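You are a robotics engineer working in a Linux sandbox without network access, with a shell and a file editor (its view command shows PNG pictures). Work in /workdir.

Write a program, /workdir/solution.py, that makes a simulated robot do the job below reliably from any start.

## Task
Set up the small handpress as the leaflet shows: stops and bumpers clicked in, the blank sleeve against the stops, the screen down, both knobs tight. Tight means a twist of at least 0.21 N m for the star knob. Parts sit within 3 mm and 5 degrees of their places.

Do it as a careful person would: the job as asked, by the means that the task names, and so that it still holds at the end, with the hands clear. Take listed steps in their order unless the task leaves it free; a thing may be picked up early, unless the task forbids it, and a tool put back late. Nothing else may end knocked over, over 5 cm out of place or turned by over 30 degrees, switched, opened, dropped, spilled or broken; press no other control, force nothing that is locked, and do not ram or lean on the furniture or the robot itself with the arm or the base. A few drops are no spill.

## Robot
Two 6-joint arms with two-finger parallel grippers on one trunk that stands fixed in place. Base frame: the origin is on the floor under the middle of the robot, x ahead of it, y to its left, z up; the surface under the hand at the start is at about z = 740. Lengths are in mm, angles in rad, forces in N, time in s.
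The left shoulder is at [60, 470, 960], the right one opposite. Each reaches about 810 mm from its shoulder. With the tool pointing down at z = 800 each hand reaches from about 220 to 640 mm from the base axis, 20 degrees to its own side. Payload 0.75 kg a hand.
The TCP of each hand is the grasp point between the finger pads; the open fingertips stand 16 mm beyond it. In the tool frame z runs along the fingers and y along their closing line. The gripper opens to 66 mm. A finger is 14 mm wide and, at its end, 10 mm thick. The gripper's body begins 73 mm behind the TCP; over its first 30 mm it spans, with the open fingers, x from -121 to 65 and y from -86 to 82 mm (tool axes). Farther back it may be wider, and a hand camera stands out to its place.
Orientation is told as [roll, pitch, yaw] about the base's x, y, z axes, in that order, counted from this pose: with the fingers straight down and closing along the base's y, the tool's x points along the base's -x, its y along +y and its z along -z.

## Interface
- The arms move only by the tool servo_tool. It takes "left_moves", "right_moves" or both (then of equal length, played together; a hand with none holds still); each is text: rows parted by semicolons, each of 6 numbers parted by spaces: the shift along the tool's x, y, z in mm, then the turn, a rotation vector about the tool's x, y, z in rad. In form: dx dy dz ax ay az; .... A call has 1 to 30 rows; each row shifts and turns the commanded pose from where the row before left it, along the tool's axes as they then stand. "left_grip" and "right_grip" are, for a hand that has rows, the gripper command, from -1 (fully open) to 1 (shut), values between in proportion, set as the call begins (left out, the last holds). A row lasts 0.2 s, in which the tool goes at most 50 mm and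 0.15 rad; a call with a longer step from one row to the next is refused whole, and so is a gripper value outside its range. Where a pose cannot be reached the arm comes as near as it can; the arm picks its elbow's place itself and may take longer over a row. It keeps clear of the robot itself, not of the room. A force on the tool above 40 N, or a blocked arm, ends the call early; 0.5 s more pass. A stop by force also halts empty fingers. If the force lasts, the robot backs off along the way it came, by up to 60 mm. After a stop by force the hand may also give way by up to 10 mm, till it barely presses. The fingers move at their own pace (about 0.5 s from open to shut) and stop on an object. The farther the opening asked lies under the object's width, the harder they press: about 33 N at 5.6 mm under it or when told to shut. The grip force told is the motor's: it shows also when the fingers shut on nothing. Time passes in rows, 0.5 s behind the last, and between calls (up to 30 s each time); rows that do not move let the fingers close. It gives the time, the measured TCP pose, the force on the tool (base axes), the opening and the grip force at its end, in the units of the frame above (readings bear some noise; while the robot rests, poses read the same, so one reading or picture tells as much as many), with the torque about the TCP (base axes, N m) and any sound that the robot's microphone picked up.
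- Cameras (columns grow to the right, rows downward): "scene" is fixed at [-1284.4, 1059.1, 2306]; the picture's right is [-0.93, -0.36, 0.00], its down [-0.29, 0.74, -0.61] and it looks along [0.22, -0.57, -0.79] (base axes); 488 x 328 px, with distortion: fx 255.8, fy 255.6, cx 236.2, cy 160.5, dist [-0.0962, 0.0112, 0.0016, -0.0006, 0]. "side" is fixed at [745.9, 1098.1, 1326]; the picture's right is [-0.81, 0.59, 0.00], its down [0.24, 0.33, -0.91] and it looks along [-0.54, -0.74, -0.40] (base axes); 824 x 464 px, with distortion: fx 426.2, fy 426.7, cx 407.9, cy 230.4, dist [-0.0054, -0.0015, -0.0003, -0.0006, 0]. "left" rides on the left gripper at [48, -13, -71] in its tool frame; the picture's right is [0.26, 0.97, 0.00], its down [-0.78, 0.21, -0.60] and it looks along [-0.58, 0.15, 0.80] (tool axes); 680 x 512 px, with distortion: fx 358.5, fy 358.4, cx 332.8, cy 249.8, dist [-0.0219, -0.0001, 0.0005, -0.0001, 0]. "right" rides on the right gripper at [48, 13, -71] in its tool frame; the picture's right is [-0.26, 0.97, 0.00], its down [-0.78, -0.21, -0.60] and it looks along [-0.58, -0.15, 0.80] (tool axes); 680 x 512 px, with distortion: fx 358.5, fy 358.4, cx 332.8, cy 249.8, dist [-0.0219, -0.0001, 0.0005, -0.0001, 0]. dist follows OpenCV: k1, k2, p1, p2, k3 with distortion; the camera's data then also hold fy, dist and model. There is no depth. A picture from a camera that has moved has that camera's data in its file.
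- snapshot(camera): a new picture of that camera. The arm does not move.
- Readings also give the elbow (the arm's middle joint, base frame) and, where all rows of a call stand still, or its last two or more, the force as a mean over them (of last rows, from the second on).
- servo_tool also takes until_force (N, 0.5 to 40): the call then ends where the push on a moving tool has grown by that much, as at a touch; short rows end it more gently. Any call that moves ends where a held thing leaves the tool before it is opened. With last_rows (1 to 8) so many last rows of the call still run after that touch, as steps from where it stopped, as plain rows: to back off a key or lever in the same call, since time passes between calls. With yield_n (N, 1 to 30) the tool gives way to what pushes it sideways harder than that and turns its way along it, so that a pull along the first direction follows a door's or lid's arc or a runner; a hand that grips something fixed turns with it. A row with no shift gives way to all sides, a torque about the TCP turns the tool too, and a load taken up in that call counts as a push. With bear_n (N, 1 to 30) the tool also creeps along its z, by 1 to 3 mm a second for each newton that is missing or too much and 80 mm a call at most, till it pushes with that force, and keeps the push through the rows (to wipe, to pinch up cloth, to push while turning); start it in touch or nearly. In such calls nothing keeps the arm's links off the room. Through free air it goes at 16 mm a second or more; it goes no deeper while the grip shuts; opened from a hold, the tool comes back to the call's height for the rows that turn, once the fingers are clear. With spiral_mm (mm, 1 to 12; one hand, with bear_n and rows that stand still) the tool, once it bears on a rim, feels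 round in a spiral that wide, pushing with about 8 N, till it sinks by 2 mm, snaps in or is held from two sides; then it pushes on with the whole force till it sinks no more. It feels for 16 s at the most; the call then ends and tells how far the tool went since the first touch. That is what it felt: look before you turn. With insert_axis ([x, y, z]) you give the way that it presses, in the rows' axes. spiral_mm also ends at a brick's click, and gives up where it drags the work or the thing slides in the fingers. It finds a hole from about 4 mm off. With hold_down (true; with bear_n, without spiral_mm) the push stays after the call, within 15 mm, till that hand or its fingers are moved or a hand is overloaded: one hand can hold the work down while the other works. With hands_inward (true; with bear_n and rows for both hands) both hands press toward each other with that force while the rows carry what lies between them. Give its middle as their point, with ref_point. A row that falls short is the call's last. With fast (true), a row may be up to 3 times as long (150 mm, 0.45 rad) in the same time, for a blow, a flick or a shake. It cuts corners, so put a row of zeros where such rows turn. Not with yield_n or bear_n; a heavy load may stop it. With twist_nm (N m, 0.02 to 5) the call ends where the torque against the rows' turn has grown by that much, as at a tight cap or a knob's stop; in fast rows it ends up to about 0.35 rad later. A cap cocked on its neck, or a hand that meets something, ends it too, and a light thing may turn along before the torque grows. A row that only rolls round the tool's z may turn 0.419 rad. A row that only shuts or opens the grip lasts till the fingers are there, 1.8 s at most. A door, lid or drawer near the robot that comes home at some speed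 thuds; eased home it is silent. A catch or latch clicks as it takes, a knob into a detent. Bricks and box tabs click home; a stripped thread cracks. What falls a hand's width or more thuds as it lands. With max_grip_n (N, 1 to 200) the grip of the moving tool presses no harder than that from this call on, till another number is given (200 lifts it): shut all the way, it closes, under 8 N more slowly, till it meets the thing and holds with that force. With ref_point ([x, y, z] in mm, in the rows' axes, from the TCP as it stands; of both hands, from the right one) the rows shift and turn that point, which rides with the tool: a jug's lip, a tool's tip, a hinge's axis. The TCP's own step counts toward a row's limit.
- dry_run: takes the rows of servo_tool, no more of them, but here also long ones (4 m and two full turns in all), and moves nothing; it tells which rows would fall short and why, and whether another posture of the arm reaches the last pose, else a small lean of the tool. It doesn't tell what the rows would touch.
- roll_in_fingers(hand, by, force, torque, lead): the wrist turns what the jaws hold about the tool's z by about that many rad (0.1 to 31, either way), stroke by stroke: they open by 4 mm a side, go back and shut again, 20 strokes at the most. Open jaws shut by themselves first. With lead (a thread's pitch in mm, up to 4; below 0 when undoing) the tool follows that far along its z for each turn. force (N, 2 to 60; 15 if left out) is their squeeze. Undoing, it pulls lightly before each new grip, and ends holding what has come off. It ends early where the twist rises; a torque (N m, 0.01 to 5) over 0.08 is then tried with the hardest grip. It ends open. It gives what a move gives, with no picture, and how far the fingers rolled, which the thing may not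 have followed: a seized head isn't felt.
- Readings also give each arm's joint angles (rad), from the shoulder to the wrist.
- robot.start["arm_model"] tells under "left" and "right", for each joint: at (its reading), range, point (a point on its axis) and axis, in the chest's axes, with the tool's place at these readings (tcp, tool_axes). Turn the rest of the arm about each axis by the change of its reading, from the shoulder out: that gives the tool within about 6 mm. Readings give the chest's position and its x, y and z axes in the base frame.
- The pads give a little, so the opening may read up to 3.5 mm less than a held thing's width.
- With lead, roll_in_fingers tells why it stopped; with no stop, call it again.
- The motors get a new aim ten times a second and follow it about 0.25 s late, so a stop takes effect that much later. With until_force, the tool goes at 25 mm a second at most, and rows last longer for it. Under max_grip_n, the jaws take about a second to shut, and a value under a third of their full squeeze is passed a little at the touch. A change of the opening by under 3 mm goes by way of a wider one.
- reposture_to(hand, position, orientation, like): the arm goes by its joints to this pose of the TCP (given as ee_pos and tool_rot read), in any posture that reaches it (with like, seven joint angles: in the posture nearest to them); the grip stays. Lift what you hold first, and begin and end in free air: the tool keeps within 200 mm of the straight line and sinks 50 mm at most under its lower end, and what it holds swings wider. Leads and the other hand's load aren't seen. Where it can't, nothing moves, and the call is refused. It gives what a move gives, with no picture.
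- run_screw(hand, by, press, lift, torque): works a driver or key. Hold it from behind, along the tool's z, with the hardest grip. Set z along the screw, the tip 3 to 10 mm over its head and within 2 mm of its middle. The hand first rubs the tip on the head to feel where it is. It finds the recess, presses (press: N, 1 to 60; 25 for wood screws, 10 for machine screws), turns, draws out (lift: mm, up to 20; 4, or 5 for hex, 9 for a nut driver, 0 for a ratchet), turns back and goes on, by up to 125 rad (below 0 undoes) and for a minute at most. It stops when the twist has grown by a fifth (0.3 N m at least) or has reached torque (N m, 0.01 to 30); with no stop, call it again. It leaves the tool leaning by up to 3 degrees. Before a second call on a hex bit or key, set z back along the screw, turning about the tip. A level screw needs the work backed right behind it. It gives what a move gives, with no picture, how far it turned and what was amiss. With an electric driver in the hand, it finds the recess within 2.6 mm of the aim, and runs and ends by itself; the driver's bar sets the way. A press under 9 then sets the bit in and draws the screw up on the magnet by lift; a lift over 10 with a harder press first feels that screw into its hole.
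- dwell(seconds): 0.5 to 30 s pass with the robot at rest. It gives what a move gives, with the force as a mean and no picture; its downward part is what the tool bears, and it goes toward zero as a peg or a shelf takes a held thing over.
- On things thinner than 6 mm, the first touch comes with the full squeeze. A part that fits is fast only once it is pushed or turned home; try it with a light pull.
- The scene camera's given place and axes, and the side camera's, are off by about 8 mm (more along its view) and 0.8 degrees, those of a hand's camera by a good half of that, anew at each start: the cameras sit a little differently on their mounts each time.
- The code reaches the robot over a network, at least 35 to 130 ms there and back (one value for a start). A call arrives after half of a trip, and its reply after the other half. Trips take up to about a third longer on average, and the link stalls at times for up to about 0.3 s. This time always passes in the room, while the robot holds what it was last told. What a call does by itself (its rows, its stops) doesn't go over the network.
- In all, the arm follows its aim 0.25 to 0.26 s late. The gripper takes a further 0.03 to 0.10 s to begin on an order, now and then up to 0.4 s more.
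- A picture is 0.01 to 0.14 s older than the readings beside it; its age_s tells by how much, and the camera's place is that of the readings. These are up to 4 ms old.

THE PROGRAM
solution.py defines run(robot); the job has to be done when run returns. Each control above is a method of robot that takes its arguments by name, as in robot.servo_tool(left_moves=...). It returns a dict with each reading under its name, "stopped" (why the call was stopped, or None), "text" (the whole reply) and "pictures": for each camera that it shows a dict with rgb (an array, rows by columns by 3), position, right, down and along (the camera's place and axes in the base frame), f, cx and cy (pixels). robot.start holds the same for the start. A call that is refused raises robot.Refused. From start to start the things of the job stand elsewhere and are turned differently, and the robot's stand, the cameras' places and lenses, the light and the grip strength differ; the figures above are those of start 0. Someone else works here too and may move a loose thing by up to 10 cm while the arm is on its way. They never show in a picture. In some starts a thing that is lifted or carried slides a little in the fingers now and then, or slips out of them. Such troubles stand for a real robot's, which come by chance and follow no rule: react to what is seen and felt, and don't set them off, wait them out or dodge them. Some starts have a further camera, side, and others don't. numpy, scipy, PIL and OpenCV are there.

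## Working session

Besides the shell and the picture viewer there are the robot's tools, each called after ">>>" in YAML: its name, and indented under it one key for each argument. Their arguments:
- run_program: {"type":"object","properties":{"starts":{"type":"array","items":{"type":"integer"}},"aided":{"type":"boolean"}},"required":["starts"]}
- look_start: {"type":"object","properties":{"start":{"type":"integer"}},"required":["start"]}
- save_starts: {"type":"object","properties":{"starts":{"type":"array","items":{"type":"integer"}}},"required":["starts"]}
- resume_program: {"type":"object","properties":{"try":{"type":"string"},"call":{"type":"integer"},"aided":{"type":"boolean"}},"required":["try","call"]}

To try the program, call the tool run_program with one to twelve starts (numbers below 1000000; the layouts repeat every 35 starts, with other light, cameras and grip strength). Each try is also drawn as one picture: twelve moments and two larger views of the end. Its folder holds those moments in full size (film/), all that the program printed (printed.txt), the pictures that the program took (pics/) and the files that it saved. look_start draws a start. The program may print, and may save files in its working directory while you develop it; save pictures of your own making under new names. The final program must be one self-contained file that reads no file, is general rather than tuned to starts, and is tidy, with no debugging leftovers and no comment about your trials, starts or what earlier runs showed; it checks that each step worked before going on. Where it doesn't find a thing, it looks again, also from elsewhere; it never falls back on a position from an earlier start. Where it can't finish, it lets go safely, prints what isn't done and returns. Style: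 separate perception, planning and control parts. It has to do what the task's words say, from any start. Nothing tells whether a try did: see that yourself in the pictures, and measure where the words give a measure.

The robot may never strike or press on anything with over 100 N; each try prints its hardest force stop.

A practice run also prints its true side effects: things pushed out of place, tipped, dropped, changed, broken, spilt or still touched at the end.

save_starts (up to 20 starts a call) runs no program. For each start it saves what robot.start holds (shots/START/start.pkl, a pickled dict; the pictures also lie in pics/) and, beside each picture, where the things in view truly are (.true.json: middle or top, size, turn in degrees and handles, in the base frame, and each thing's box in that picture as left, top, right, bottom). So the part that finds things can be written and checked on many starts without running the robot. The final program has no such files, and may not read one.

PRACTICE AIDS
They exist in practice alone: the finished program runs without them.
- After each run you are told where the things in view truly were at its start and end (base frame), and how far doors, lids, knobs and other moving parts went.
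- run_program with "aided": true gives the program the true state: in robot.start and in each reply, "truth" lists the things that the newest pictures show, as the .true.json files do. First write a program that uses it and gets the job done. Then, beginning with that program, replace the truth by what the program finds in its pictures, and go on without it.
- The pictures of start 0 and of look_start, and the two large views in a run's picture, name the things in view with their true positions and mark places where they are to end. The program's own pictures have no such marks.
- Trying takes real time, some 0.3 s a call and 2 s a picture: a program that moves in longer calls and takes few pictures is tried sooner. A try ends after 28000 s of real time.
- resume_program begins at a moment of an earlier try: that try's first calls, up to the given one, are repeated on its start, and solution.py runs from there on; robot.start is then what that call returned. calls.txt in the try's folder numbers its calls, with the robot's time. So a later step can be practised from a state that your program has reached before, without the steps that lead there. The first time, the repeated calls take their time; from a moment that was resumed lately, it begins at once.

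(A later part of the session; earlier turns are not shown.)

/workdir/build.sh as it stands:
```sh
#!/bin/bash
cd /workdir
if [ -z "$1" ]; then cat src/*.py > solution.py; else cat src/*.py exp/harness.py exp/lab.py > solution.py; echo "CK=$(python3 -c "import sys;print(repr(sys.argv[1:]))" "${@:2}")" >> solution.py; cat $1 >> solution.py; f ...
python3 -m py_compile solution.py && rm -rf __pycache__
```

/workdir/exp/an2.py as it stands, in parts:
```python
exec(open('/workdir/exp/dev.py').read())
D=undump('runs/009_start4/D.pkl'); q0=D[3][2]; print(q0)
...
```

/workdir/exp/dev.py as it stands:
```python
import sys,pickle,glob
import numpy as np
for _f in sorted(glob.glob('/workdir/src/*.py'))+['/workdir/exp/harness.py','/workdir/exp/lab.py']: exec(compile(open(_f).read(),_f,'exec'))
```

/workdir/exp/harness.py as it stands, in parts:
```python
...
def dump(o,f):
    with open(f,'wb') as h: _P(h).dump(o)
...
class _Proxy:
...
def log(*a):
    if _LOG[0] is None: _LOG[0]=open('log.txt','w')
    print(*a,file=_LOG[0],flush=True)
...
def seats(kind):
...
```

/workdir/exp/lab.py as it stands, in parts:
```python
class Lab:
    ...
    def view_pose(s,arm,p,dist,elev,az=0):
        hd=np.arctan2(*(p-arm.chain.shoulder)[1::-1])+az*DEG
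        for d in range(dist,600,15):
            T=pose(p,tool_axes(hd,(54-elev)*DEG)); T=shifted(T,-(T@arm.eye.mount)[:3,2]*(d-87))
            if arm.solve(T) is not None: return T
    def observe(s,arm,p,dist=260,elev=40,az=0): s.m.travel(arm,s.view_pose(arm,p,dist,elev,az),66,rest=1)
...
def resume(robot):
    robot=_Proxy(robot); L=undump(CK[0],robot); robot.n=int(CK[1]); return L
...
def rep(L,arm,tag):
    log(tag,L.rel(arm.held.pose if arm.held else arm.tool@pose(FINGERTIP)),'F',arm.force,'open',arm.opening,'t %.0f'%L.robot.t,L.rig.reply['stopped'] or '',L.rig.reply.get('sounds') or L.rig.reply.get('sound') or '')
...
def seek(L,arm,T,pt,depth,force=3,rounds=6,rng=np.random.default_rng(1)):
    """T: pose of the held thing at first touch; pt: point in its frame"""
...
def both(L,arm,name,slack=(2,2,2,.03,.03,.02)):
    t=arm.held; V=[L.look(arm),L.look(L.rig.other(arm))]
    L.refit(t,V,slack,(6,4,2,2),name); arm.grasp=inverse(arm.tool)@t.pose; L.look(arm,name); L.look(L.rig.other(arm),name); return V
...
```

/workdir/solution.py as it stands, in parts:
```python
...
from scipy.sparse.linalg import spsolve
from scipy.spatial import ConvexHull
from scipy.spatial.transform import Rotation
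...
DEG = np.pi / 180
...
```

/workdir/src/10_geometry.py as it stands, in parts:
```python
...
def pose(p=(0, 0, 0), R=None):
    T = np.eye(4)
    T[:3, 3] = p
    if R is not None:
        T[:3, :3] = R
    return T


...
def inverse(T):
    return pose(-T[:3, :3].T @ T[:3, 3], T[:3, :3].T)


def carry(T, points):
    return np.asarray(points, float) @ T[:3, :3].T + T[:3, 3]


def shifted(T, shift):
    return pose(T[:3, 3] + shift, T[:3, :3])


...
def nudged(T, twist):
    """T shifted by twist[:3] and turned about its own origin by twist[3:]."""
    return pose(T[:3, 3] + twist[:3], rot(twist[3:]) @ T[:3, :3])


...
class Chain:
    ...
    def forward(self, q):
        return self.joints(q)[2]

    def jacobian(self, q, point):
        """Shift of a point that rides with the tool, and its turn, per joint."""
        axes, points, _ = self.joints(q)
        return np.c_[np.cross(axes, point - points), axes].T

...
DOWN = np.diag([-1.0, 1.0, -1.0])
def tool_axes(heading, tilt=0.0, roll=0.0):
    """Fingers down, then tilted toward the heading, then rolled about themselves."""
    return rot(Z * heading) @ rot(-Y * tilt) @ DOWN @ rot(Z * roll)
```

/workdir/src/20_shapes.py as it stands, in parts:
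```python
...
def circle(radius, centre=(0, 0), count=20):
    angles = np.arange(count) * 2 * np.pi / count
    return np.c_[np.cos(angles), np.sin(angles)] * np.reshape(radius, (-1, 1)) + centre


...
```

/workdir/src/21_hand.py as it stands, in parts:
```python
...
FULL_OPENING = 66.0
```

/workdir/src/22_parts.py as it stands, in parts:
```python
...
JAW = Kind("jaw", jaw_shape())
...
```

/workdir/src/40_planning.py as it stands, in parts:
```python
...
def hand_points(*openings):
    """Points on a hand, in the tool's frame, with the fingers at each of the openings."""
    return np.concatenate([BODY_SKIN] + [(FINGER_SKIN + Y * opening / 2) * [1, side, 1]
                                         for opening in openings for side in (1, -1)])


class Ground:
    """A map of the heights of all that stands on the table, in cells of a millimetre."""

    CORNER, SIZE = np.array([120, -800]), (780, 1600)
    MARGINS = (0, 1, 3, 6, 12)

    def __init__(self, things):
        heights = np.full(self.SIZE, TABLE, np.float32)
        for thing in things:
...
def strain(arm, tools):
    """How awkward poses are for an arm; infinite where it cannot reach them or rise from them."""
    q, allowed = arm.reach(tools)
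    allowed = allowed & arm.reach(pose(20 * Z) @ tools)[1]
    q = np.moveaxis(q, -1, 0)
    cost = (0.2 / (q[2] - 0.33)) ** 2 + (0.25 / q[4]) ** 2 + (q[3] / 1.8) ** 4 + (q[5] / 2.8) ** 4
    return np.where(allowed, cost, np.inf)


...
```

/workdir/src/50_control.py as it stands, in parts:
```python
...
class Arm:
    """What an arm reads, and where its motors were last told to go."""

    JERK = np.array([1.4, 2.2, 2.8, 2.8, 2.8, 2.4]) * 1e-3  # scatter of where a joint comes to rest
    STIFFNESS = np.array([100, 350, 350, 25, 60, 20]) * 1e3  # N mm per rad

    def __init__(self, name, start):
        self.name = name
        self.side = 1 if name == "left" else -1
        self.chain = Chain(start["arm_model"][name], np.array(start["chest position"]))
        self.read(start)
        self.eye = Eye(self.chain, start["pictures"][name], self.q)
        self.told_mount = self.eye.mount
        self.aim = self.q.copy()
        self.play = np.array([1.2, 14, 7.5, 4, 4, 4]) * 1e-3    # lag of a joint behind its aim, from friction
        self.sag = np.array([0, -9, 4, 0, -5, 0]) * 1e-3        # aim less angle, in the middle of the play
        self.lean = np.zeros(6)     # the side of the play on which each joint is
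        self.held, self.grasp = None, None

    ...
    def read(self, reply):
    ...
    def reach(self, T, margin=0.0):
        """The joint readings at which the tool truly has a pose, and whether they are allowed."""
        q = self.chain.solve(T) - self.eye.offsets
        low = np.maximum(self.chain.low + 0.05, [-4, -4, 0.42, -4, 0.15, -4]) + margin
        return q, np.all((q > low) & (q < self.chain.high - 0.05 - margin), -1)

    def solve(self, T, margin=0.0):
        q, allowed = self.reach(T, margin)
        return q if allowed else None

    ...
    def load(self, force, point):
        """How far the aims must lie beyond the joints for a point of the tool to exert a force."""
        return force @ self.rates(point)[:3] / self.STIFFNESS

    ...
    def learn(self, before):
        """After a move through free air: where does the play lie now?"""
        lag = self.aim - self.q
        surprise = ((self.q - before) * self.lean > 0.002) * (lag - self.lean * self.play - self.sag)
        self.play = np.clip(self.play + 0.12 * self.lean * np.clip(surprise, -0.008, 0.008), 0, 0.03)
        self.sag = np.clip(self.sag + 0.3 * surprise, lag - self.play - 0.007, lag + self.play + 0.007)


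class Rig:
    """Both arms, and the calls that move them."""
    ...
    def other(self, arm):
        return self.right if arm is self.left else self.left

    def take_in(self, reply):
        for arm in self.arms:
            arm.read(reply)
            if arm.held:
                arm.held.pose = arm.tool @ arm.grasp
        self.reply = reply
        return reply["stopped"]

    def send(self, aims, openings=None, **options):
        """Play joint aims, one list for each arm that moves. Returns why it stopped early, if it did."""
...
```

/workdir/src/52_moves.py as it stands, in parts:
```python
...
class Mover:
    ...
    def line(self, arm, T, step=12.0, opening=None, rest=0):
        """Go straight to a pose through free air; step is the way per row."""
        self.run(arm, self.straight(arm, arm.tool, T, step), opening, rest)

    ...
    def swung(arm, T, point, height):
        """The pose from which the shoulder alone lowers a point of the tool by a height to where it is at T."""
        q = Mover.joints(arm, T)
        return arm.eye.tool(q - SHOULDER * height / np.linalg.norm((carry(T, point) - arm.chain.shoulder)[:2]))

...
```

```bash
cd /workdir; cat runs/025_start1/log.txt | cut -c1-250; cut -d'|' -f1,3,6 runs/025_start1/trace.txt
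```

```text
right hand would fall short: row 1 (row 1: the arm would meet the other arm; short by 6.0 mm and 0.087 rad; no clear posture reaches the last pose from here; it does with the tool turned by [0.244, -0.035, 0.07] rad about the base axes)
[[ -0.65   0.71   0.28 487.11]
 [  0.65   0.7   -0.28   9.16]
 [ -0.4   -0.    -0.92 883.24]
 [  0.     0.     0.     1.  ]] [[ -0.9    0.01   0.44 562.04]
 [  0.02   1.     0.02 -67.76]
 [ -0.44   0.02  -0.9  851.97]
 [  0.     0.     0.     1.  ]]
every row is in reach
t: 163.3
left_ee_pos: [337.0, 475.2, 1005.4]
left_tool_rot: [-0.006, 0.012, 0.002]
left_wrist_force: [4.2, 0.0, 0.8]
left_ft_torque: [0.06, -0.16, -0.03]
left_gripper_width: 65.9
left_finger_force: 0.1
left_joint angles: [-0.021, -0.243, 0.0, 2.016, 0.005, 1.382, -0.021]
left_elbow: [43.3, 471.2, 1264.2]
right_ee_pos: [561.2, -76.8, 846.7]
right_tool_rot: [0.064, -0.279, -0.124]
right_wrist_force: [-6.6, -6.3, -0.1]
right_ft_torque: [0.04, -0.11, -0.02]
right_gripper_width: 40.9
right_finger_force: 33.3
right_joint angles: [0.716, 1.058, 0.0, 0.569, -0.169, 1.283, 0.859]
right_elbow: [280.2, -278.9, 1054.5]
right joints allow a turn about the tool's z of: [2.094, -3.84]
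chest position: [-0.1, -0.0, 959.8]
chest axes: [[1.0, 0.0, 0.0], [0.0, 1.0, 0.0], [0.0, 0.0, 1.0]]
120 l 14 q -0.02 -0.24  2.01  0.00  1.38 -0.02 | lag   42.4    5.8   16.8   -4.9  -30.6   21.3 | []
122 r  3 q  0.72  1.06  0.57 -0.17  1.28  0.86 | lag   -4.9    1.5    2.4    6.1   -4.1   -3.4 | []
123 r  3 q  0.72  1.02  0.60 -0.17  1.27  0.86 | lag   -0.5  -29.4    1.1    3.7   -1.0   -4.4 | []
124 r  3 q  0.72  1.02  0.54 -0.17  1.30  0.86 | lag   -0.9   -5.4    6.5    3.4   -5.0   -0.6 | []
125 r  3 q  0.72  1.04  0.50 -0.17  1.32  0.86 | lag   -1.5   -2.1    4.4    4.6   -2.9    1.3 | []
126 r  3 q  0.72  1.10  0.38 -0.17  1.38  0.86 | lag   -2.0  -32.0   65.5   -0.3  -38.9    3.9 | []
127 r  3 q  0.72  1.13  0.32 -0.17  1.41  0.85 | lag   -1.2  -38.1   78.7   -2.2  -41.8    9.6 | []
128 r  3 q  0.72  1.13  0.34 -0.17  1.40  0.86 | lag   -1.6  -13.0   14.8   -0.3   -7.4    0.7 | []
129 r  3 q  0.72  1.11  0.41 -0.17  1.36  0.86 | lag   -1.4  -47.2   38.3   -1.1  -19.7    0.9 | []
130 r  3 q  0.72  1.03  0.57 -0.17  1.29  0.86 | lag   -1.7  -42.2   27.8    1.5  -20.9   -1.8 | []
```

```bash
cd /workdir; python3 - <<'E'
p='src/50_control.py'; s=open(p).read()
s=s.replace("[-4, -4, 0.42, -4, 0.15, -4]) + margin","[-4, -4, 0.56, -4, 0.15, -4]) + margin")
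s=s.replace('''        self.sag = np.clip(self.sag + 0.3 * surprise, lag - self.play - 0.007, lag + self.play + 0.007)
''','''        sag = np.clip(self.sag + 0.3 * np.clip(surprise, -0.015, 0.015), lag - self.play - 0.007,
                      lag + self.play + 0.007)
        self.sag = np.clip(sag, self.SAG - 0.018, self.SAG + 0.018)
''')
s=s.replace('''        self.sag = np.array([0, -9, 4, 0, -5, 0]) * 1e-3        # aim less angle, in the middle of the play
''','''        self.sag = self.SAG.copy()
''')
s=s.replace('''    STIFFNESS = np''','''    SAG = np.array([0, -9, 4, 0, -5, 0]) * 1e-3             # aim less angle, in the middle of the play
    STIFFNESS = np''')
open(p,'w').write(s)
p='src/40_planning.py'; s=open(p).read()
s=s.replace("(0.2 / (q[2] - 0.33)) ** 2","(0.2 / (q[2] - 0.45)) ** 2")
s=s.replace('''class Ground:''','''def hand_gap(A, B):
    """How far two open hands, given by their tool poses, stay from each other."""
    points = hand_points(FULL_OPENING)[::3]
    return cKDTree(carry(A, points)).query(carry(B, points))[0].min()


class Ground:''')
open(p,'w').write(s)
p='src/00_head.py'; s=open(p).read()
s=s.replace("import ConvexHull","import ConvexHull, cKDTree"); open(p,'w').write(s)
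p='exp/lab.py'; s=open(p).read()
s=s.replace("if arm.solve(T) is not None: return T","o=s.rig.other(arm).tool\n            if arm.solve(T) is not None and min(hand_gap(T,o),hand_gap(T,shifted(o,-40*Z)))>50: log('  view dist',d); return T")
open(p,'w').write(s)
E
cat > exp/t12.py <<'E'
def run(robot):
    L=resume(robot); rig=L.rig; m=L.m; arm=L.arm; t=arm.held; S=seats(JAW)[1]; o=rig.other(arm); log('gap',hand_gap(arm.tool,o.tool))
    L.observe(o,carry(L.bed.pose@S,[0,0,20]),200,30); both(L,arm,'up',(1.5,1.5,1.5,.04,.04,.02))
    G=lambda z: shifted(L.bed.pose@S,(z-26)*Z)@inverse(arm.grasp)
    for k in range(10):
        t0=L.robot.t; tip=arm.grasp[:3,3]
        m.line(arm,m.swung(arm,G(40),tip,9)); ok=m.seek(arm,G(40),tip,4.5,4,1.0,8); rep(L,arm,'seek %s %.0f s'%(ok,L.robot.t-t0))
        m.line(arm,shifted(arm.tool,18*Z),5,rest=1)
        if k%3==2: both(L,arm,'up',(1.5,1.5,1.5,.04,.04,.02))
E
./build.sh exp/t12.py /workdir/runs/021_start1/i.pkl 118
```

```text
(no output)
```

>>> resume_program:
  try: "021_start1"
  call: 118
  aided: true

```text
start 1: the program ran to its end; ended at 276 s after 95 calls; force stops 0; side effects: sp jaw1 is still touched; picture: runs/026_start1/film.png
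truly, at the start (base frame, mm): press bed middle [472.0, -50.0, 761.0], turned -90.0 degrees; glass platen middle [461.0, 158.0, 762.0], turned -94.0 degrees; blank sleeve middle [475.0, -467.0, 759.0], turned -1.0 degrees; sleeve screen middle [468.0, 363.0, 768.0], turned 86.0 degrees; clamp jaw middle [540.0, -375.0, 752.0], turned 178.0 degrees; clamp jaw middle [506.0, -544.0, 744.0], turned -5.0 degrees; small squeegee middle [601.0, -357.0, 787.0], turned -91.0 degrees; register stop middle [360.0, -308.0, 754.0], turned -96.0 degrees; register stop middle [437.0, -306.0, 754.0], turned -152.0 degrees; register stop middle [412.0, -207.0, 746.0], turned 36.0 degrees; screen bumper middle [497.0, -265.0, 761.0], turned -91.0 degrees; screen bumper middle [520.0, -224.0, 747.0], turned 47.0 degrees; star knob middle [415.0, -339.0, 759.0], turned 147.0 degrees; star knob middle [391.0, -392.0, 759.0], turned -91.0 degrees; screen board middle [467.0, 255.0, 749.0], turned -94.0 degrees; screen hinge middle [614.0, -25.0, 775.0], turned to -0.0 degrees (shut 0.0, open 65.0)
truly, at the end (base frame, mm): press bed middle [417.0, -44.0, 761.0], turned -92.0 degrees; glass platen middle [461.0, 158.0, 762.0], turned -94.0 degrees; blank sleeve middle [475.0, -467.0, 759.0], turned -1.0 degrees; sleeve screen middle [413.0, -20.0, 783.0], turned -91.0 degrees; clamp jaw middle [540.0, -375.0, 752.0], turned 178.0 degrees; clamp jaw middle [559.0, -70.0, 823.0], turned -92.0 degrees; small squeegee middle [601.0, -357.0, 787.0], turned -91.0 degrees; register stop middle [360.0, -308.0, 754.0], turned -96.0 degrees; register stop middle [412.0, -207.0, 746.0], turned 36.0 degrees; screen bumper middle [520.0, -224.0, 747.0], turned 47.0 degrees; screen hinge middle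 [560.0, -23.0, 775.0], turned to -0.0 degrees (shut 0.0, open 65.0); leaflet middle [797.0, -33.0, 873.0], turned -87.0 degrees; screen board middle [467.0, 255.0, 749.0], turned -94.0 degrees; fittings board middle [476.0, -370.0, 754.0], turned -91.0 degrees
truly, parts that move: screen hinge turns from 0 (shut) to 65 (open) degrees: -0 at the start, -0 to -0 on the way, -0 at the end
```

```bash
cd /workdir; cat runs/026_start1/log.txt | cut -c1-250; cat > tr.sh <<'E'
cut -d'|' -f1-6 $1/trace.txt | awk '{printf "%s %s %2d q2 %s |",$1,$2,$3,$7; for(i=13;i<=18;i++) printf " %4.0f",$i; printf " | lag"; for(i=21;i<=26;i++) printf " %3.0f",$i; printf " | sag"; for(i=29;i<=34;i++) printf " %3.0f",$i; printf " | play"; for(i=37;i<=42;i++) printf " %2.0f",$i; for(i=44;i<=NF && i<56;i++) if($i!="[]") printf " %s",$i; print ""}'
E
bash tr.sh runs/026_start1 | head -40
```

```text
gap 4.6564292903041204
  view dist 365
 fit up jaw [-1.82  0.14  1.45 -0.43  5.03  0.41] 0.66 180
  tap 0 2 [0. 0.] [1.13 0.41] [ 0.58 -0.3  -6.36] [2.6 1.7 0.6]
seek True 6 s [139.57 -23.28  33.64   0.19   0.39  -0.56] F [2.6 1.7 0.6] open 40.9 t 166  
  tap 0 0 [0. 0.] [-0.6  -0.47] [-1.54  0.63  0.27] [-2.06  0.17  0.25] [-5.6 -5.5  0.3]
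  tap 1 1 [0. 0.] [ 0.58 -0.97] [-0.25 -1.22 -0.93] [-0.42 -1.43 -4.61] [ 0.8  0.2 -2.3]
seek True 12 s [138.6  -24.42  35.39  -0.06   1.5   -0.61] F [ 0.8  0.2 -2.3] open 40.9 t 180  
  tap 0 1 [0. 0.] [0.08 0.6 ] [-0.27 -1.11 -5.32] [ 1.6  1.3 -1.4]
seek True 5 s [138.74 -24.09  34.68   0.34   0.58  -0.3 ] F [ 1.6  1.3 -1.4] open 40.9 t 187  
 fit up jaw [ 0.47 -0.03  0.04 -0.17 -0.19 -0.3 ] 0.65 179
  tap 0 0 [0. 0.] [0.43 0.91] [ 0.1  -0.92 -0.67] [ 0.09 -1.35 -1.56] [ 0.06 -1.38 -2.1 ] [-0.06 -1.15 -2.47] [ 0.07 -1.58 -4.03] [ 0.03 -1.45 -5.08] [ 3.3  2.1 -0.5]
seek True 13 s [139.05 -24.43  34.92   1.91   1.12  -1.5 ] F [ 3.3  2.1 -0.5] open 40.9 t 202  
  tap 0 1 [0. 0.] [ 0.7  -0.14] [ 0.23 -0.57 -4.29] [-0.03 -1.11 -8.41] [3.9 0.7 0. ]
seek True 7 s [138.98 -24.1   31.59  -0.2    0.64  -0.39] F [3.9 0.7 0. ] open 40.9 t 210  
  tap 0 0 [0. 0.] [-0.58 -0.44] [-1.15 -0.32  0.17] [-0.54 -0.5  -0.17] [ 0.26 -1.52 -2.72] [ 0.16 -1.37 -4.28] [ 0.21 -1.6  -6.36] [-4.4 -3.3  1. ]
seek True 12 s [139.23 -24.58  33.64   0.97   1.23  -0.52] F [-4.4 -3.3  1. ] open 40.9 t 224  
 fit up jaw [ 0.42 -0.25 -0.21 -0.09 -0.39 -0.16] 0.66 179
  tap 0 0 [0. 0.] [0.36 0.51] [-0.56  0.21 -0.  ] [-1.21  0.05 -0.05] [-3.1 -2.7  4.5]
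  tap 1 1 [0.25 0.  ] [ 0.76 -0.25] [-0.36  0.18 -0.21] [-0.36  0.17 -0.29] [3.6 2.7 9.4]
  tap 2 1 [ 0.75 -0.25] [ 0.72 -0.97] [ 0.49 -1.85 -8.47] [ 0.1  0.1 -2.3]
seek True 16 s [139.51 -24.83  31.53   0.5   -0.15   0.15] F [ 0.1  0.1 -2.3] open 40.9 t 242  
  tap 0 0 [0. 0.] [0.15 0.57] [-0.22  2.15  0.05] [ 0.39  2.89 -0.11] [-4.7 -4.6  4.6]
  tap 1 1 [0. 0.] [0.38 0.42] [ 0.44 -1.66 -2.64] [ 0.02 -2.51 -7.83] [-1.  -1.  -1.4]
seek True 11 s [139.05 -25.5   32.17  -0.04   0.81  -0.73] F [-1.  -1.  -1.4] open 40.9 t 255  
  tap 0 0 [0. 0.] [-0.39 -0.45] [-0.26  0.29 -0.18] [ 0.23  0.75 -0.02] [-1.6 -0.6  6.3]
  tap 1 2 [-0.25 -0.5 ] [ 0.76 -0.21] [ 0.24 -1.71 -7.4 ] [3.4 2.  0.6]
seek True 10 s [139.26 -24.69  32.6    0.38   1.14   0.12] F [3.4 2.  0.6] open 40.9 t 266  
 fit up jaw [-0.25  0.08  0.22  0.2   0.38  0.14] 0.64 180
  tap 0 1 [0. 0.] [ 0.16 -0.58] [-0.16 -2.03 -7.79] [5.2 4.3 2.9]
seek True 6 s [138.87 -25.02  32.22  -0.56   0.26  -0.1 ] F [5.2 4.3 2.9] open 40.9 t 274  
119 l  5 q2 1.62 |   98 -536  639  -36 -102   89 | lag  28  10   8 -12 -44  14 | sag  24  26 -29  -4  -5   6 | play  2 12  9  3  5  5
124 r  2 q2 0.78 |    1   18   -4   -9  -18   23 | lag  -1   3  -1  -3  -5   0 | sag  -1 -12   2  -8  -6   5 | play  0 10  4  3  4  2
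125 r  1 q2 0.77 |   -0   13   -6    2   12   -2 | lag  -1  -2   8   6  -8  -3 | sag  -1 -10   2  -5  -4   3 | play  0 11  4  2  3  1
126 r  1 q2 0.77 |    0    2   -6    4   -2   -1 | lag  -2 -13   8   4  -5  -4 | sag  -1 -11   2  -4  -6   3 | play  0 10  4  2  2  1
127 r  1 q2 0.78 |   -0   -0    8    1   -6    1 | lag  -1 -11   5   5  -0  -5 | sag  -1 -11   2  -2  -6   3 | play  0 10  4  3  2  1
128 r  8 q2 0.77 |   -2   18   -3    6   -1    1 | lag   1  -4   8   0  -1   1 | sag  -1 -11   2  -2  -6   3 | play  0 10  4  3  2  1
129 r  5 q2 0.73 |    0   -3  -42    8   47  -10 | lag  -1 -39  20  -0 -12  -3 | sag  -1 -11   2  -2  -6   3 | play  0 10  4  3  2  1
130 r  1 q2 0.78 |    0  -26   51  -16  -46    6 | lag   1 -32  12  -2 -11  -0 | sag  -1 -21  10  -2  -9   1 | play  0 11  3  3  1  1
131 r  1 q2 0.80 |   -0   -3   18   10  -15   -7 | lag  -1  -1  -9   2   6  -0 | sag  -1 -21  10  -1  -9   0 | play  0 11  3  2  1  1
132 r  8 q2 0.80 |    1   10   -6    6    5   -1 | lag  -2  -2  11   1  -4   1 | sag  -1 -19   1  -1  -3   0 | play  0 11  3  3  1  1
133 r  6 q2 0.79 |   -0    1   -4    3    7    2 | lag  -1  -2   9   4  -6  -1 | sag  -1 -19   1  -1  -3   0 | play  0 11  3  3  1  1
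134 r  1 q2 0.77 |   -0    0  -20   -1    8   -0 | lag  -1 -38  22  -0 -10   1 | sag  -1 -19   1  -1  -3   0 | play  0 11  3  3  1  1
135 r  3 q2 0.76 |    0    6  -12   -9   16   -8 | lag  -2 -11  24  -2 -15   2 | sag  -1 -20  12  -1  -3   0 | play  0 11  3  3  1  1
136 r  8 q2 0.75 |   -2   16  -10   10   11   -3 | lag   0  -8  28  -2 -15   5 | sag  -1 -21  14  -0  -7   1 | play  0 11  3  2  0  1
137 r  6 q2 0.75 |   -2    6   -2    7   -2    3 | lag   1  -8  20   1  -2  -1 | sag  -1 -21  14  -0  -7   1 | play  0 11  3  2  0  1
138 r  5 q2 0.72 |   -1   -9  -32    6   43   -9 | lag  -1 -43  21   2 -11  -4 | sag  -1 -21  14  -0  -7   1 | play  0 11  3  2  0  1
139 r  1 q2 0.76 |    2  -13   40  -27  -52   12 | lag   4 -50  45  -5 -30   9 | sag  -1 -24  17  -0  -8   0 | play  0 12  2  2  0  1
140 r  1 q2 0.76 |    3   -0    6   -2  -13    1 | lag   3  -9  16   1 -10   1 | sag   0 -27  22  -1 -22   2 | play  1 13  3  3  1  2
141 r  3 q2 0.77 |    0    0   13    9   -5    2 | lag   1 -43  22   0 -12   1 | sag   1 -27  22  -1 -18   2 | play  1 13  3  3  1  2
142 r  8 q2 0.79 |   -3    6   13    2  -12    6 | lag   4  -9  12   5  -2  -4 | sag   1 -27  21  -2 -18   2 | play  1 13  2  3  1  2
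143 r  5 q2 0.77 |    0  -24  -21    8   35  -14 | lag   0 -37  20  -0 -12  -0 | sag   1 -27  21  -2 -18   2 | play  1 13  2  3  1  2
148 r  1 q2 0.79 |    3    0   26  -16  -38   11 | lag   1 -12  19  -1 -11  -1 | sag   1 -26  21  -2 -16   2 | play  1 13  2  2  1  2
149 r  1 q2 0.80 |    0   -0   12   -2  -13   -0 | lag   0  -7   8   0  -1  -4 | sag   1 -26  20  -1 -14   0 | play  1 13  2  2  1  2
150 r  8 q2 0.81 |   -4    7    3    8    3   -1 | lag   4  -5  18  -0  -8   2 | sag   1 -26  17  -1  -9   0 | play  1 13  2  2  1  2
151 r  6 q2 0.80 |   -3    3   -5    9    4    1 | lag   3  -9  26  -2 -10  -0 | sag   1 -26  17  -1  -9   0 | play  1 13  2  2  1  2
152 r  6 q2 0.80 |   -1   -0    1    5   -2    1 | lag   2  -6  20   2  -3  -0 | sag   1 -26  17  -1  -9   0 | play  1 13  2  2  1  2
153 r  6 q2 0.80 |   -1    1   -1    6    0    4 | lag   2  -7  22   1  -5  -4 | sag   1 -26  17  -1  -9   0 | play  1 13  2  2  1  2
154 r  6 q2 0.80 |   -2    1    2    5   -4    1 | lag   3  -7  19   2  -1  -1 | sag   1 -26  17  -1  -9   0 | play  1 13  2  2  1  2
155 r  6 q2 0.81 |   -1   -0    4    5   -5    4 | lag   2  -6  18   2   0  -4 | sag   1 -26  17  -1  -9   0 | play  1 13  2  2  1  2
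156 r  5 q2 0.80 |    1  -22  -13    1   38   -9 | lag  -0 -38   8   6  -7  -5 | sag   1 -26  17  -1  -9   0 | play  1 13  2  2  1  2
157 r  1 q2 0.78 |   13    6  -18  -31   -2   -7 | lag  -0  -8  22  -5 -22  -2 | sag   1 -26  15  -1  -8  -1 | play  1 12  3  2  1  2
158 r  3 q2 0.77 |    0   16   -6   -8   -4   -1 | lag  -0 -10  24  -2 -14   5 | sag   0 -24  18  -2 -14  -0 | play  1 13  2  2  1  2
159 r  1 q2 0.78 |   -0    0   11   -3   -6    8 | lag   0 -24  16   2  -8  -2 | sag   0 -24  18  -1 -14  -0 | play  1 13  2  2  1  2
160 r  8 q2 0.78 |   -1   16   -5    6    2   -3 | lag   2 -12  26   2 -12   1 | sag   0 -24  17  -1 -14  -1 | play  1 13  1  2  1  2
161 r  6 q2 0.78 |   -3    7   -2    9   -1   -1 | lag   3 -10  23  -1  -9  -0 | sag   0 -24  17  -1 -14  -1 | play  1 13  1  2  1  2
162 r  5 q2 0.75 |   -0  -19  -25    2   38  -14 | lag   0 -40  21   6 -13  -3 | sag   0 -24  17  -1 -14  -1 | play  1 13  1  2  1  2
163 r  1 q2 0.78 |    2  -10   26   -6  -36    3 | lag   2 -43  30  -4 -20   9 | sag   0 -25  18  -1 -14  -1 | play  1 14  0  2  1  2
164 r  3 q2 0.78 |    0    0    8    4    0    5 | lag  -0  -6  14   2 -11   3 | sag   0 -26  22  -1 -16   1 | play  1 14  2  2  2  2
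165 r  8 q2 0.79 |   -1    8    2    6    0    1 | lag   1  -3  24   1 -12  -0 | sag   0 -26  22  -1 -16   1 | play  1 14  2  2  2  2
166 r  6 q2 0.79 |   -2   -1    2    4   -5   -3 | lag   2  -4  24   3  -7   4 | sag   0 -26  22  -1 -16   1 | play  1 14  2  2  2  2
```

```bash
cd /workdir; cat > exp/tq.py <<'E'
exec(open('/workdir/exp/dev.py').read())
st=pickle.load(open('/workdir/shots/1/start.pkl','rb')); A=Arm('left',st)
D=pickle.load(open('/workdir/runs/015_start1/D.pkl','rb'))
S=[d for d in D if d[0]=='step']
tau=np.array([A.chain.jacobian(d[2],A.chain.forward(d[2])[:3,3]).T@np.r_[d[3]/1000,d[4]] for d in S]); lag=np.array([(d[1]-d[2])*1e3 for d in S])
im=np.full((6*200,1500,3),255,np.uint8)
for j in range(6):
    for v,c in ((lag[:,j],(255,0,0)),(-tau[:,j],(0,0,255))):
        v=(v-v.mean())/np.abs(v-v.mean()).max(); cv2.polylines(im,[np.c_[np.arange(len(v))*19+20,j*200+100-v*90].astype(np.int32)],False,c,2)
    cv2.putText(im,'lag %.1f tau %.2f'%(np.ptp(lag[:,j]),np.ptp(tau[:,j])),(10,j*200+20),0,.7,(0,0,0),2)
cv2.imwrite('/workdir/v/m.png',im)
E
python3 exp/tq.py
```

```text
(no output)
```

View /workdir/v/m.png

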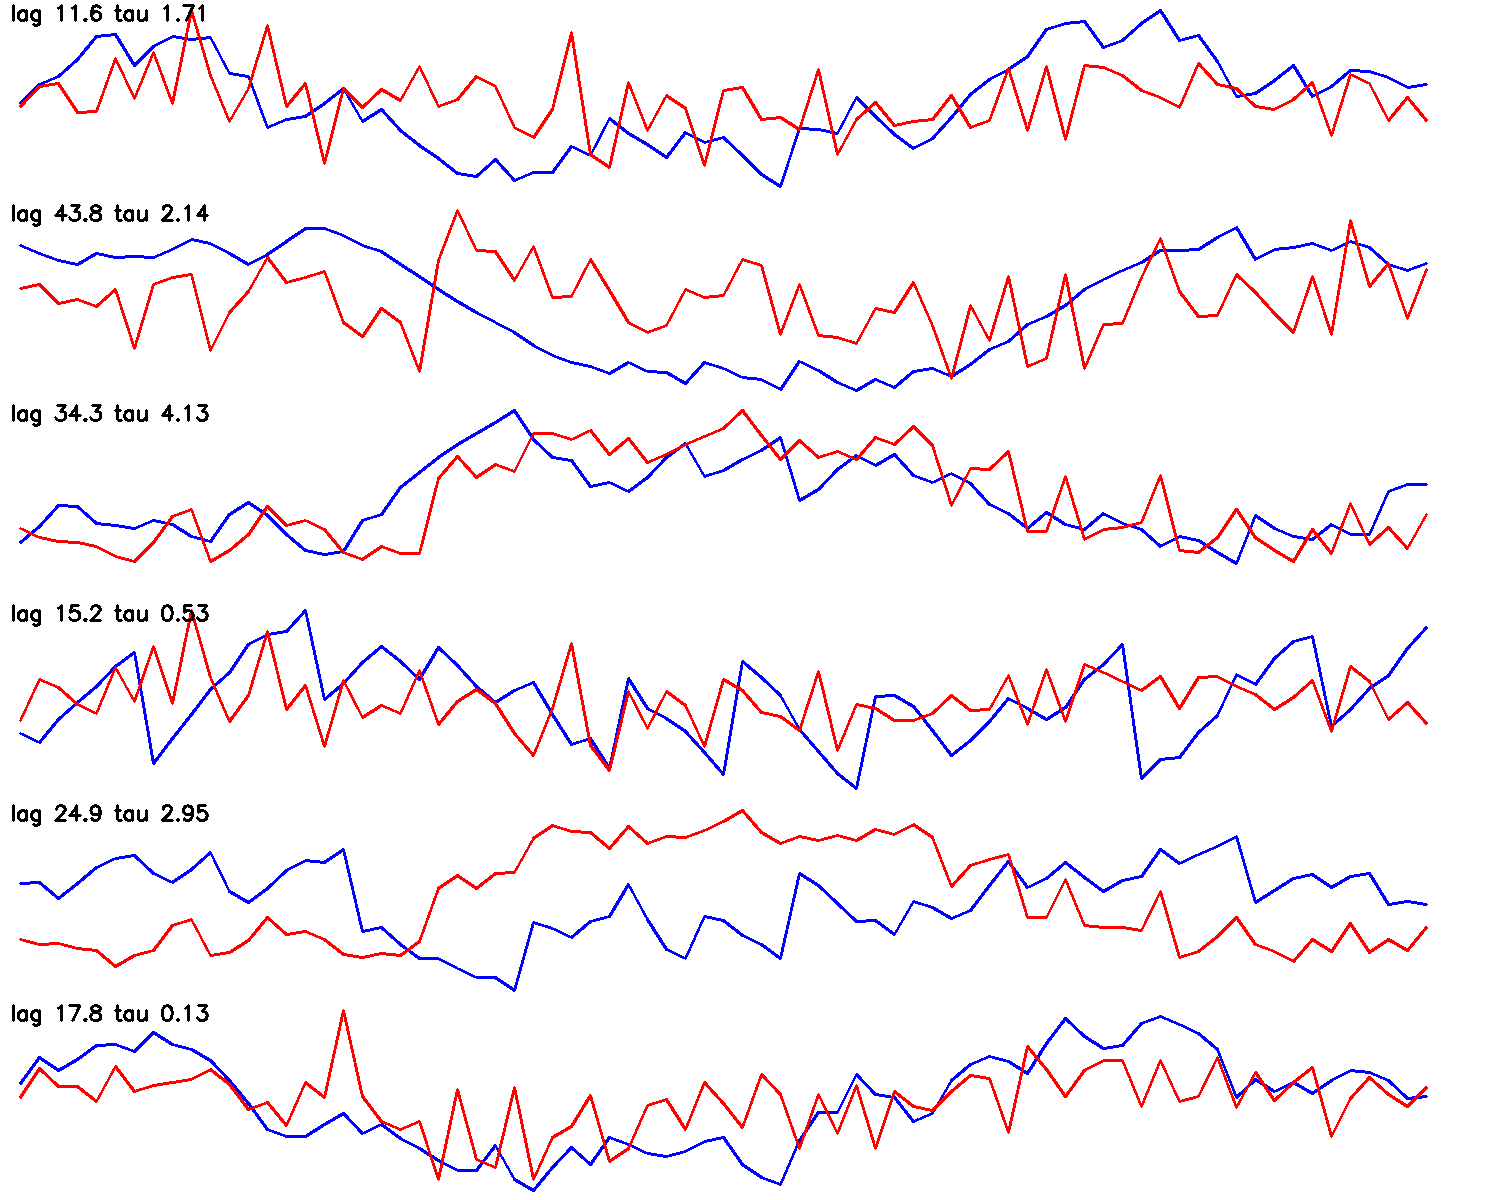

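```bash
cd /workdir; cat > exp/tq.py <<'E'
exec(open('/workdir/exp/dev.py').read())
st=pickle.load(open('/workdir/shots/1/start.pkl','rb')); A=Arm('left',st)
D=pickle.load(open('/workdir/runs/015_start1/D.pkl','rb'))
S=[d for d in D if d[0]=='step']
def c(q): T=A.chain.forward(q); return np.r_[T[:3,3],Rotation.from_matrix(T[:3,:3]@DOWN).as_euler('xyz')*1e3]
aim=np.array([c(d[1]) for d in S]); q=np.array([c(d[2]) for d in S]); qa=np.array([d[1] for d in S])*1e3; qq=np.array([d[2] for d in S])*1e3
im=np.full((2*450,1800,3),255,np.uint8)
for r,(a,b) in enumerate(((aim,q),(qa,qq))):
  for j in range(6):
    x=(a[:,j]-a[:,j].min())/np.ptp(a[:,j]); y=(b[:,j]-b[:,j].min())/np.ptp(b[:,j]); P=np.c_[j*300+15+x*270,r*450+430-y*390].astype(np.int32)
    for (s,e),col in zip(((0,20),(19,50),(49,75)),((255,0,0),(0,0,255),(0,160,0))):
        cv2.polylines(im,[P[s:e]],False,col,1,cv2.LINE_AA)
        for p in P[s:e]: cv2.circle(im,tuple(map(int,p)),2,col,-1)
    cv2.putText(im,'%s %.0f..%.0f -> %.0f..%.0f'%(('x y z r p w'.split(),'012345')[r][j],a[:,j].min(),a[:,j].max(),b[:,j].min(),b[:,j].max()),(j*300+5,r*450+20),0,.5,(0,0,0),1)
cv2.imwrite('/workdir/v/m.png',im)
E
python3 exp/tq.py
```

```text
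(no output)
```

View /workdir/v/m.png

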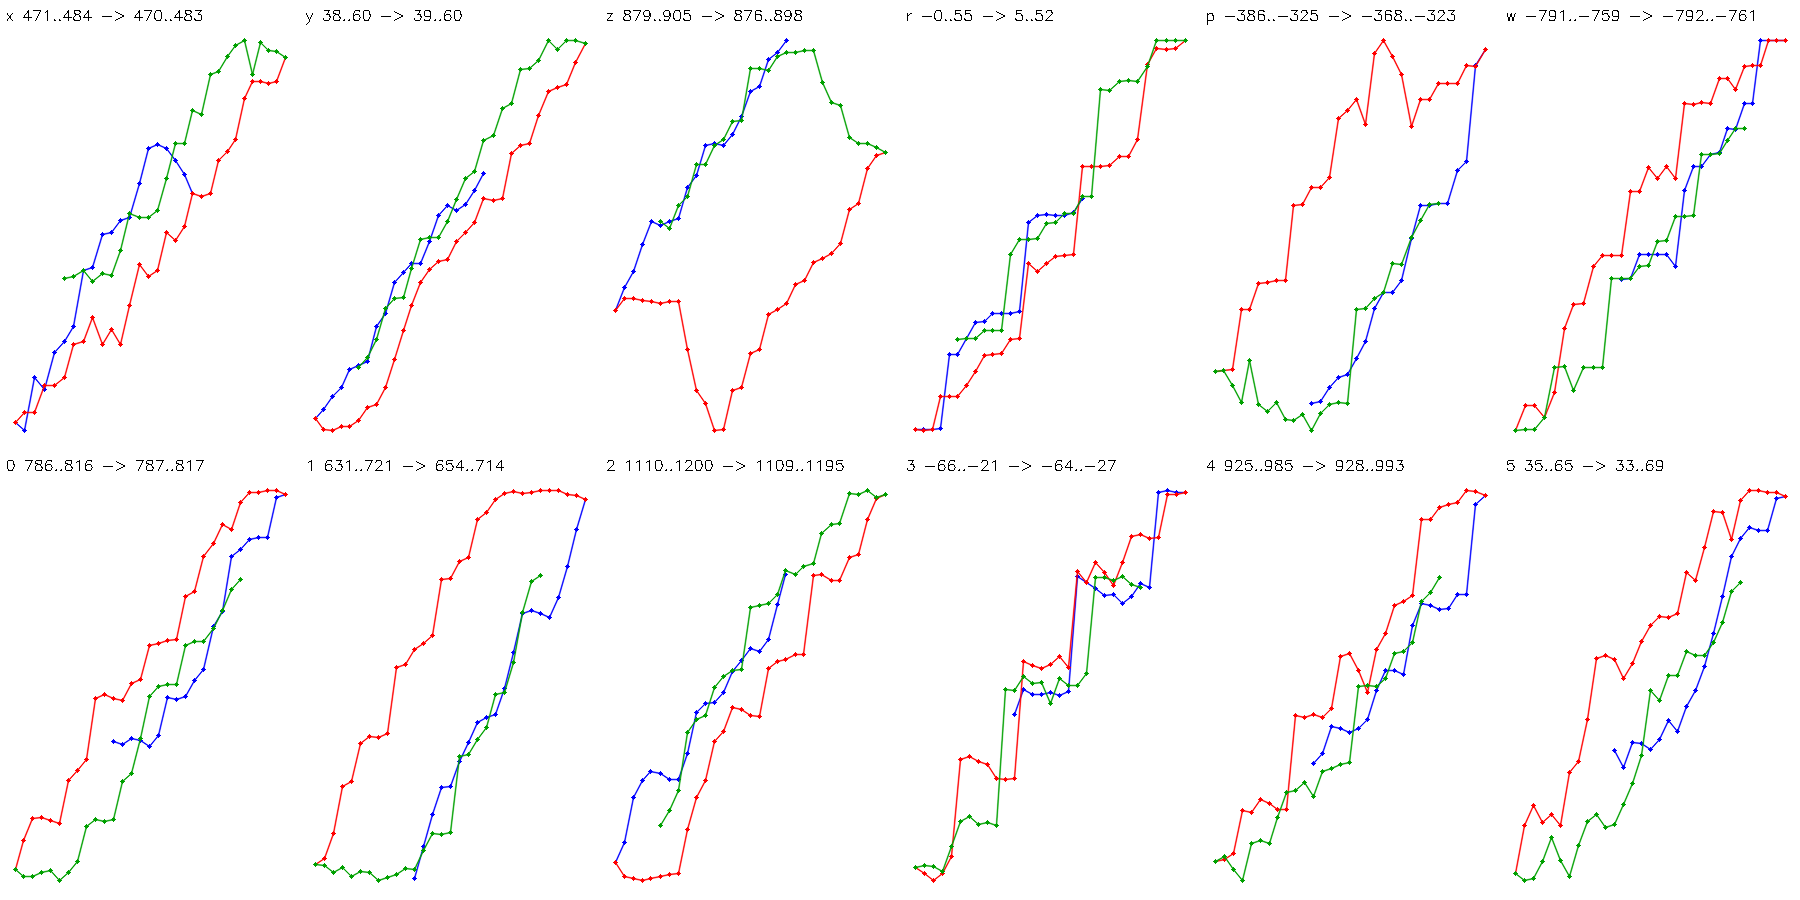

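```bash
cd /workdir; cat > exp/t14.py <<'E'
def run(robot):
    robot=_Proxy(robot); rig=Rig(robot); D=[]; rng=np.random.default_rng(0)
    T0={rig.left:pose([480,470,900],tool_axes(0,0)),rig.right:pose([480,-160,900],tool_axes(.7,25*DEG,.5))}
    for arm,T in T0.items():
        q=arm.chain.solve(T); rig.take_in(robot.reposture_to(hand=arm.name,position=T[:3,3].tolist(),orientation=Rotation.from_matrix(T[:3,:3]@DOWN).as_euler('xyz').tolist(),like=np.insert(q,2,0).tolist())); arm.aim=q
    def go(d,tag):
        rig.send({arm:[arm.chain.solve(nudged(T,d))] for arm,T in T0.items()}); D.append((tag,d.copy(),[(a.aim.copy(),a.q.copy()) for a in rig.arms]))
    d=np.zeros(6)
    for k,st,n in ((1,.3,24),(3,.0012,26),(5,.0012,26),(4,.0012,26),(0,.4,24)):
        for i in range(n): d[k]+=st; go(d,k)
    pickle.dump(D,open('D.pkl','wb'))
E
./build.sh exp/t14.py
```

```text
(no output)
```

>>> run_program:
  starts: [1]
  aided: true

```text
start 1: the program ran to its end; ended at 101 s after 128 calls; force stops 0; side effects: none; picture: runs/027_start1/film.png
truly, at the start (base frame, mm): press bed middle [472.0, -50.0, 761.0], turned -90.0 degrees; glass platen middle [461.0, 158.0, 762.0], turned -94.0 degrees; blank sleeve middle [475.0, -467.0, 759.0], turned -1.0 degrees; sleeve screen middle [468.0, 363.0, 768.0], turned 86.0 degrees; clamp jaw middle [540.0, -375.0, 752.0], turned 178.0 degrees; clamp jaw middle [506.0, -544.0, 744.0], turned -5.0 degrees; small squeegee middle [601.0, -357.0, 787.0], turned -91.0 degrees; register stop middle [360.0, -308.0, 754.0], turned -96.0 degrees; register stop middle [437.0, -306.0, 754.0], turned -152.0 degrees; register stop middle [412.0, -207.0, 746.0], turned 36.0 degrees; screen bumper middle [497.0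, -265.0, 761.0], turned -91.0 degrees; screen bumper middle [520.0, -224.0, 747.0], turned 47.0 degrees; star knob middle [415.0, -339.0, 759.0], turned 147.0 degrees; star knob middle [391.0, -392.0, 759.0], turned -91.0 degrees; screen board middle [467.0, 255.0, 749.0], turned -94.0 degrees; screen hinge middle [614.0, -25.0, 775.0], turned to -0.0 degrees (shut 0.0, open 65.0)
truly, at the end (base frame, mm): press bed middle [472.0, -50.0, 761.0], turned -90.0 degrees; glass platen middle [461.0, 158.0, 762.0], turned -94.0 degrees; blank sleeve middle [475.0, -467.0, 759.0], turned -1.0 degrees; sleeve screen middle [468.0, 363.0, 768.0], turned 86.0 degrees; clamp jaw middle [540.0, -375.0, 752.0], turned 178.0 degrees; clamp jaw middle [506.0, -544.0, 744.0], turned -5.0 degrees; small squeegee middle [601.0, -357.0, 787.0], turned -91.0 degrees; screen bumper middle [497.0, -265.0, 761.0], turned -91.0 degrees; screen bumper middle [520.0, -224.0, 747.0], turned 47.0 degrees; star knob middle [415.0, -339.0, 759.0], turned 147.0 degrees; star knob middle [391.0, -392.0, 759.0], turned -91.0 degrees; green t-shirt middle [498.0, 587.0, 766.0]; screen hinge middle [614.0, -25.0, 775.0], turned to -0.0 degrees (shut 0.0, open 65.0); fittings board middle [476.0, -370.0, 754.0], turned -91.0 degrees; screen board middle [467.0, 255.0, 749.0], turned -94.0 degrees; leaflet middle [797.0, -33.0, 873.0], turned -87.0 degrees
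truly, parts that move: screen hinge turns from 0 (shut) to 65 (open) degrees: -0 at the start, -0 to -0 on the way, -0 at the end
```

```bash
cd /workdir; cat > exp/tq.py <<'E'
exec(open('/workdir/exp/dev.py').read())
D=pickle.load(open('/workdir/runs/027_start1/D.pkl','rb'))
im=np.full((12*100,1800,3),255,np.uint8)
for a in (0,1):
  aim=np.array([d[2][a][0] for d in D])*1e3; q=np.array([d[2][a][1] for d in D])*1e3
  for j in range(6):
    o=(a*6+j)*100; lag=aim[:,j]-q[:,j]; lo=min((aim[:,j]-np.median(lag)).min(),q[:,j].min()); hi=max((aim[:,j]-np.median(lag)).max(),q[:,j].max())
    for v,c in ((aim[:,j]-np.median(lag),(0,160,0)),(q[:,j],(0,0,255))): cv2.polylines(im,[np.c_[np.arange(len(v))*14+20,o+95-(v-lo)/(hi-lo)*90].astype(np.int32)],False,c,1,cv2.LINE_AA)
    cv2.putText(im,'%d j%d range %.0f lag %.0f'%(a,j,hi-lo,np.median(lag)),(5,o+15),0,.5,(0,0,0),1)
for n in np.cumsum([24,26,26,26]): im[:,n*14+6]=180
cv2.imwrite('/workdir/v/m.png',im)
E
python3 exp/tq.py
```

```text
(no output)
```

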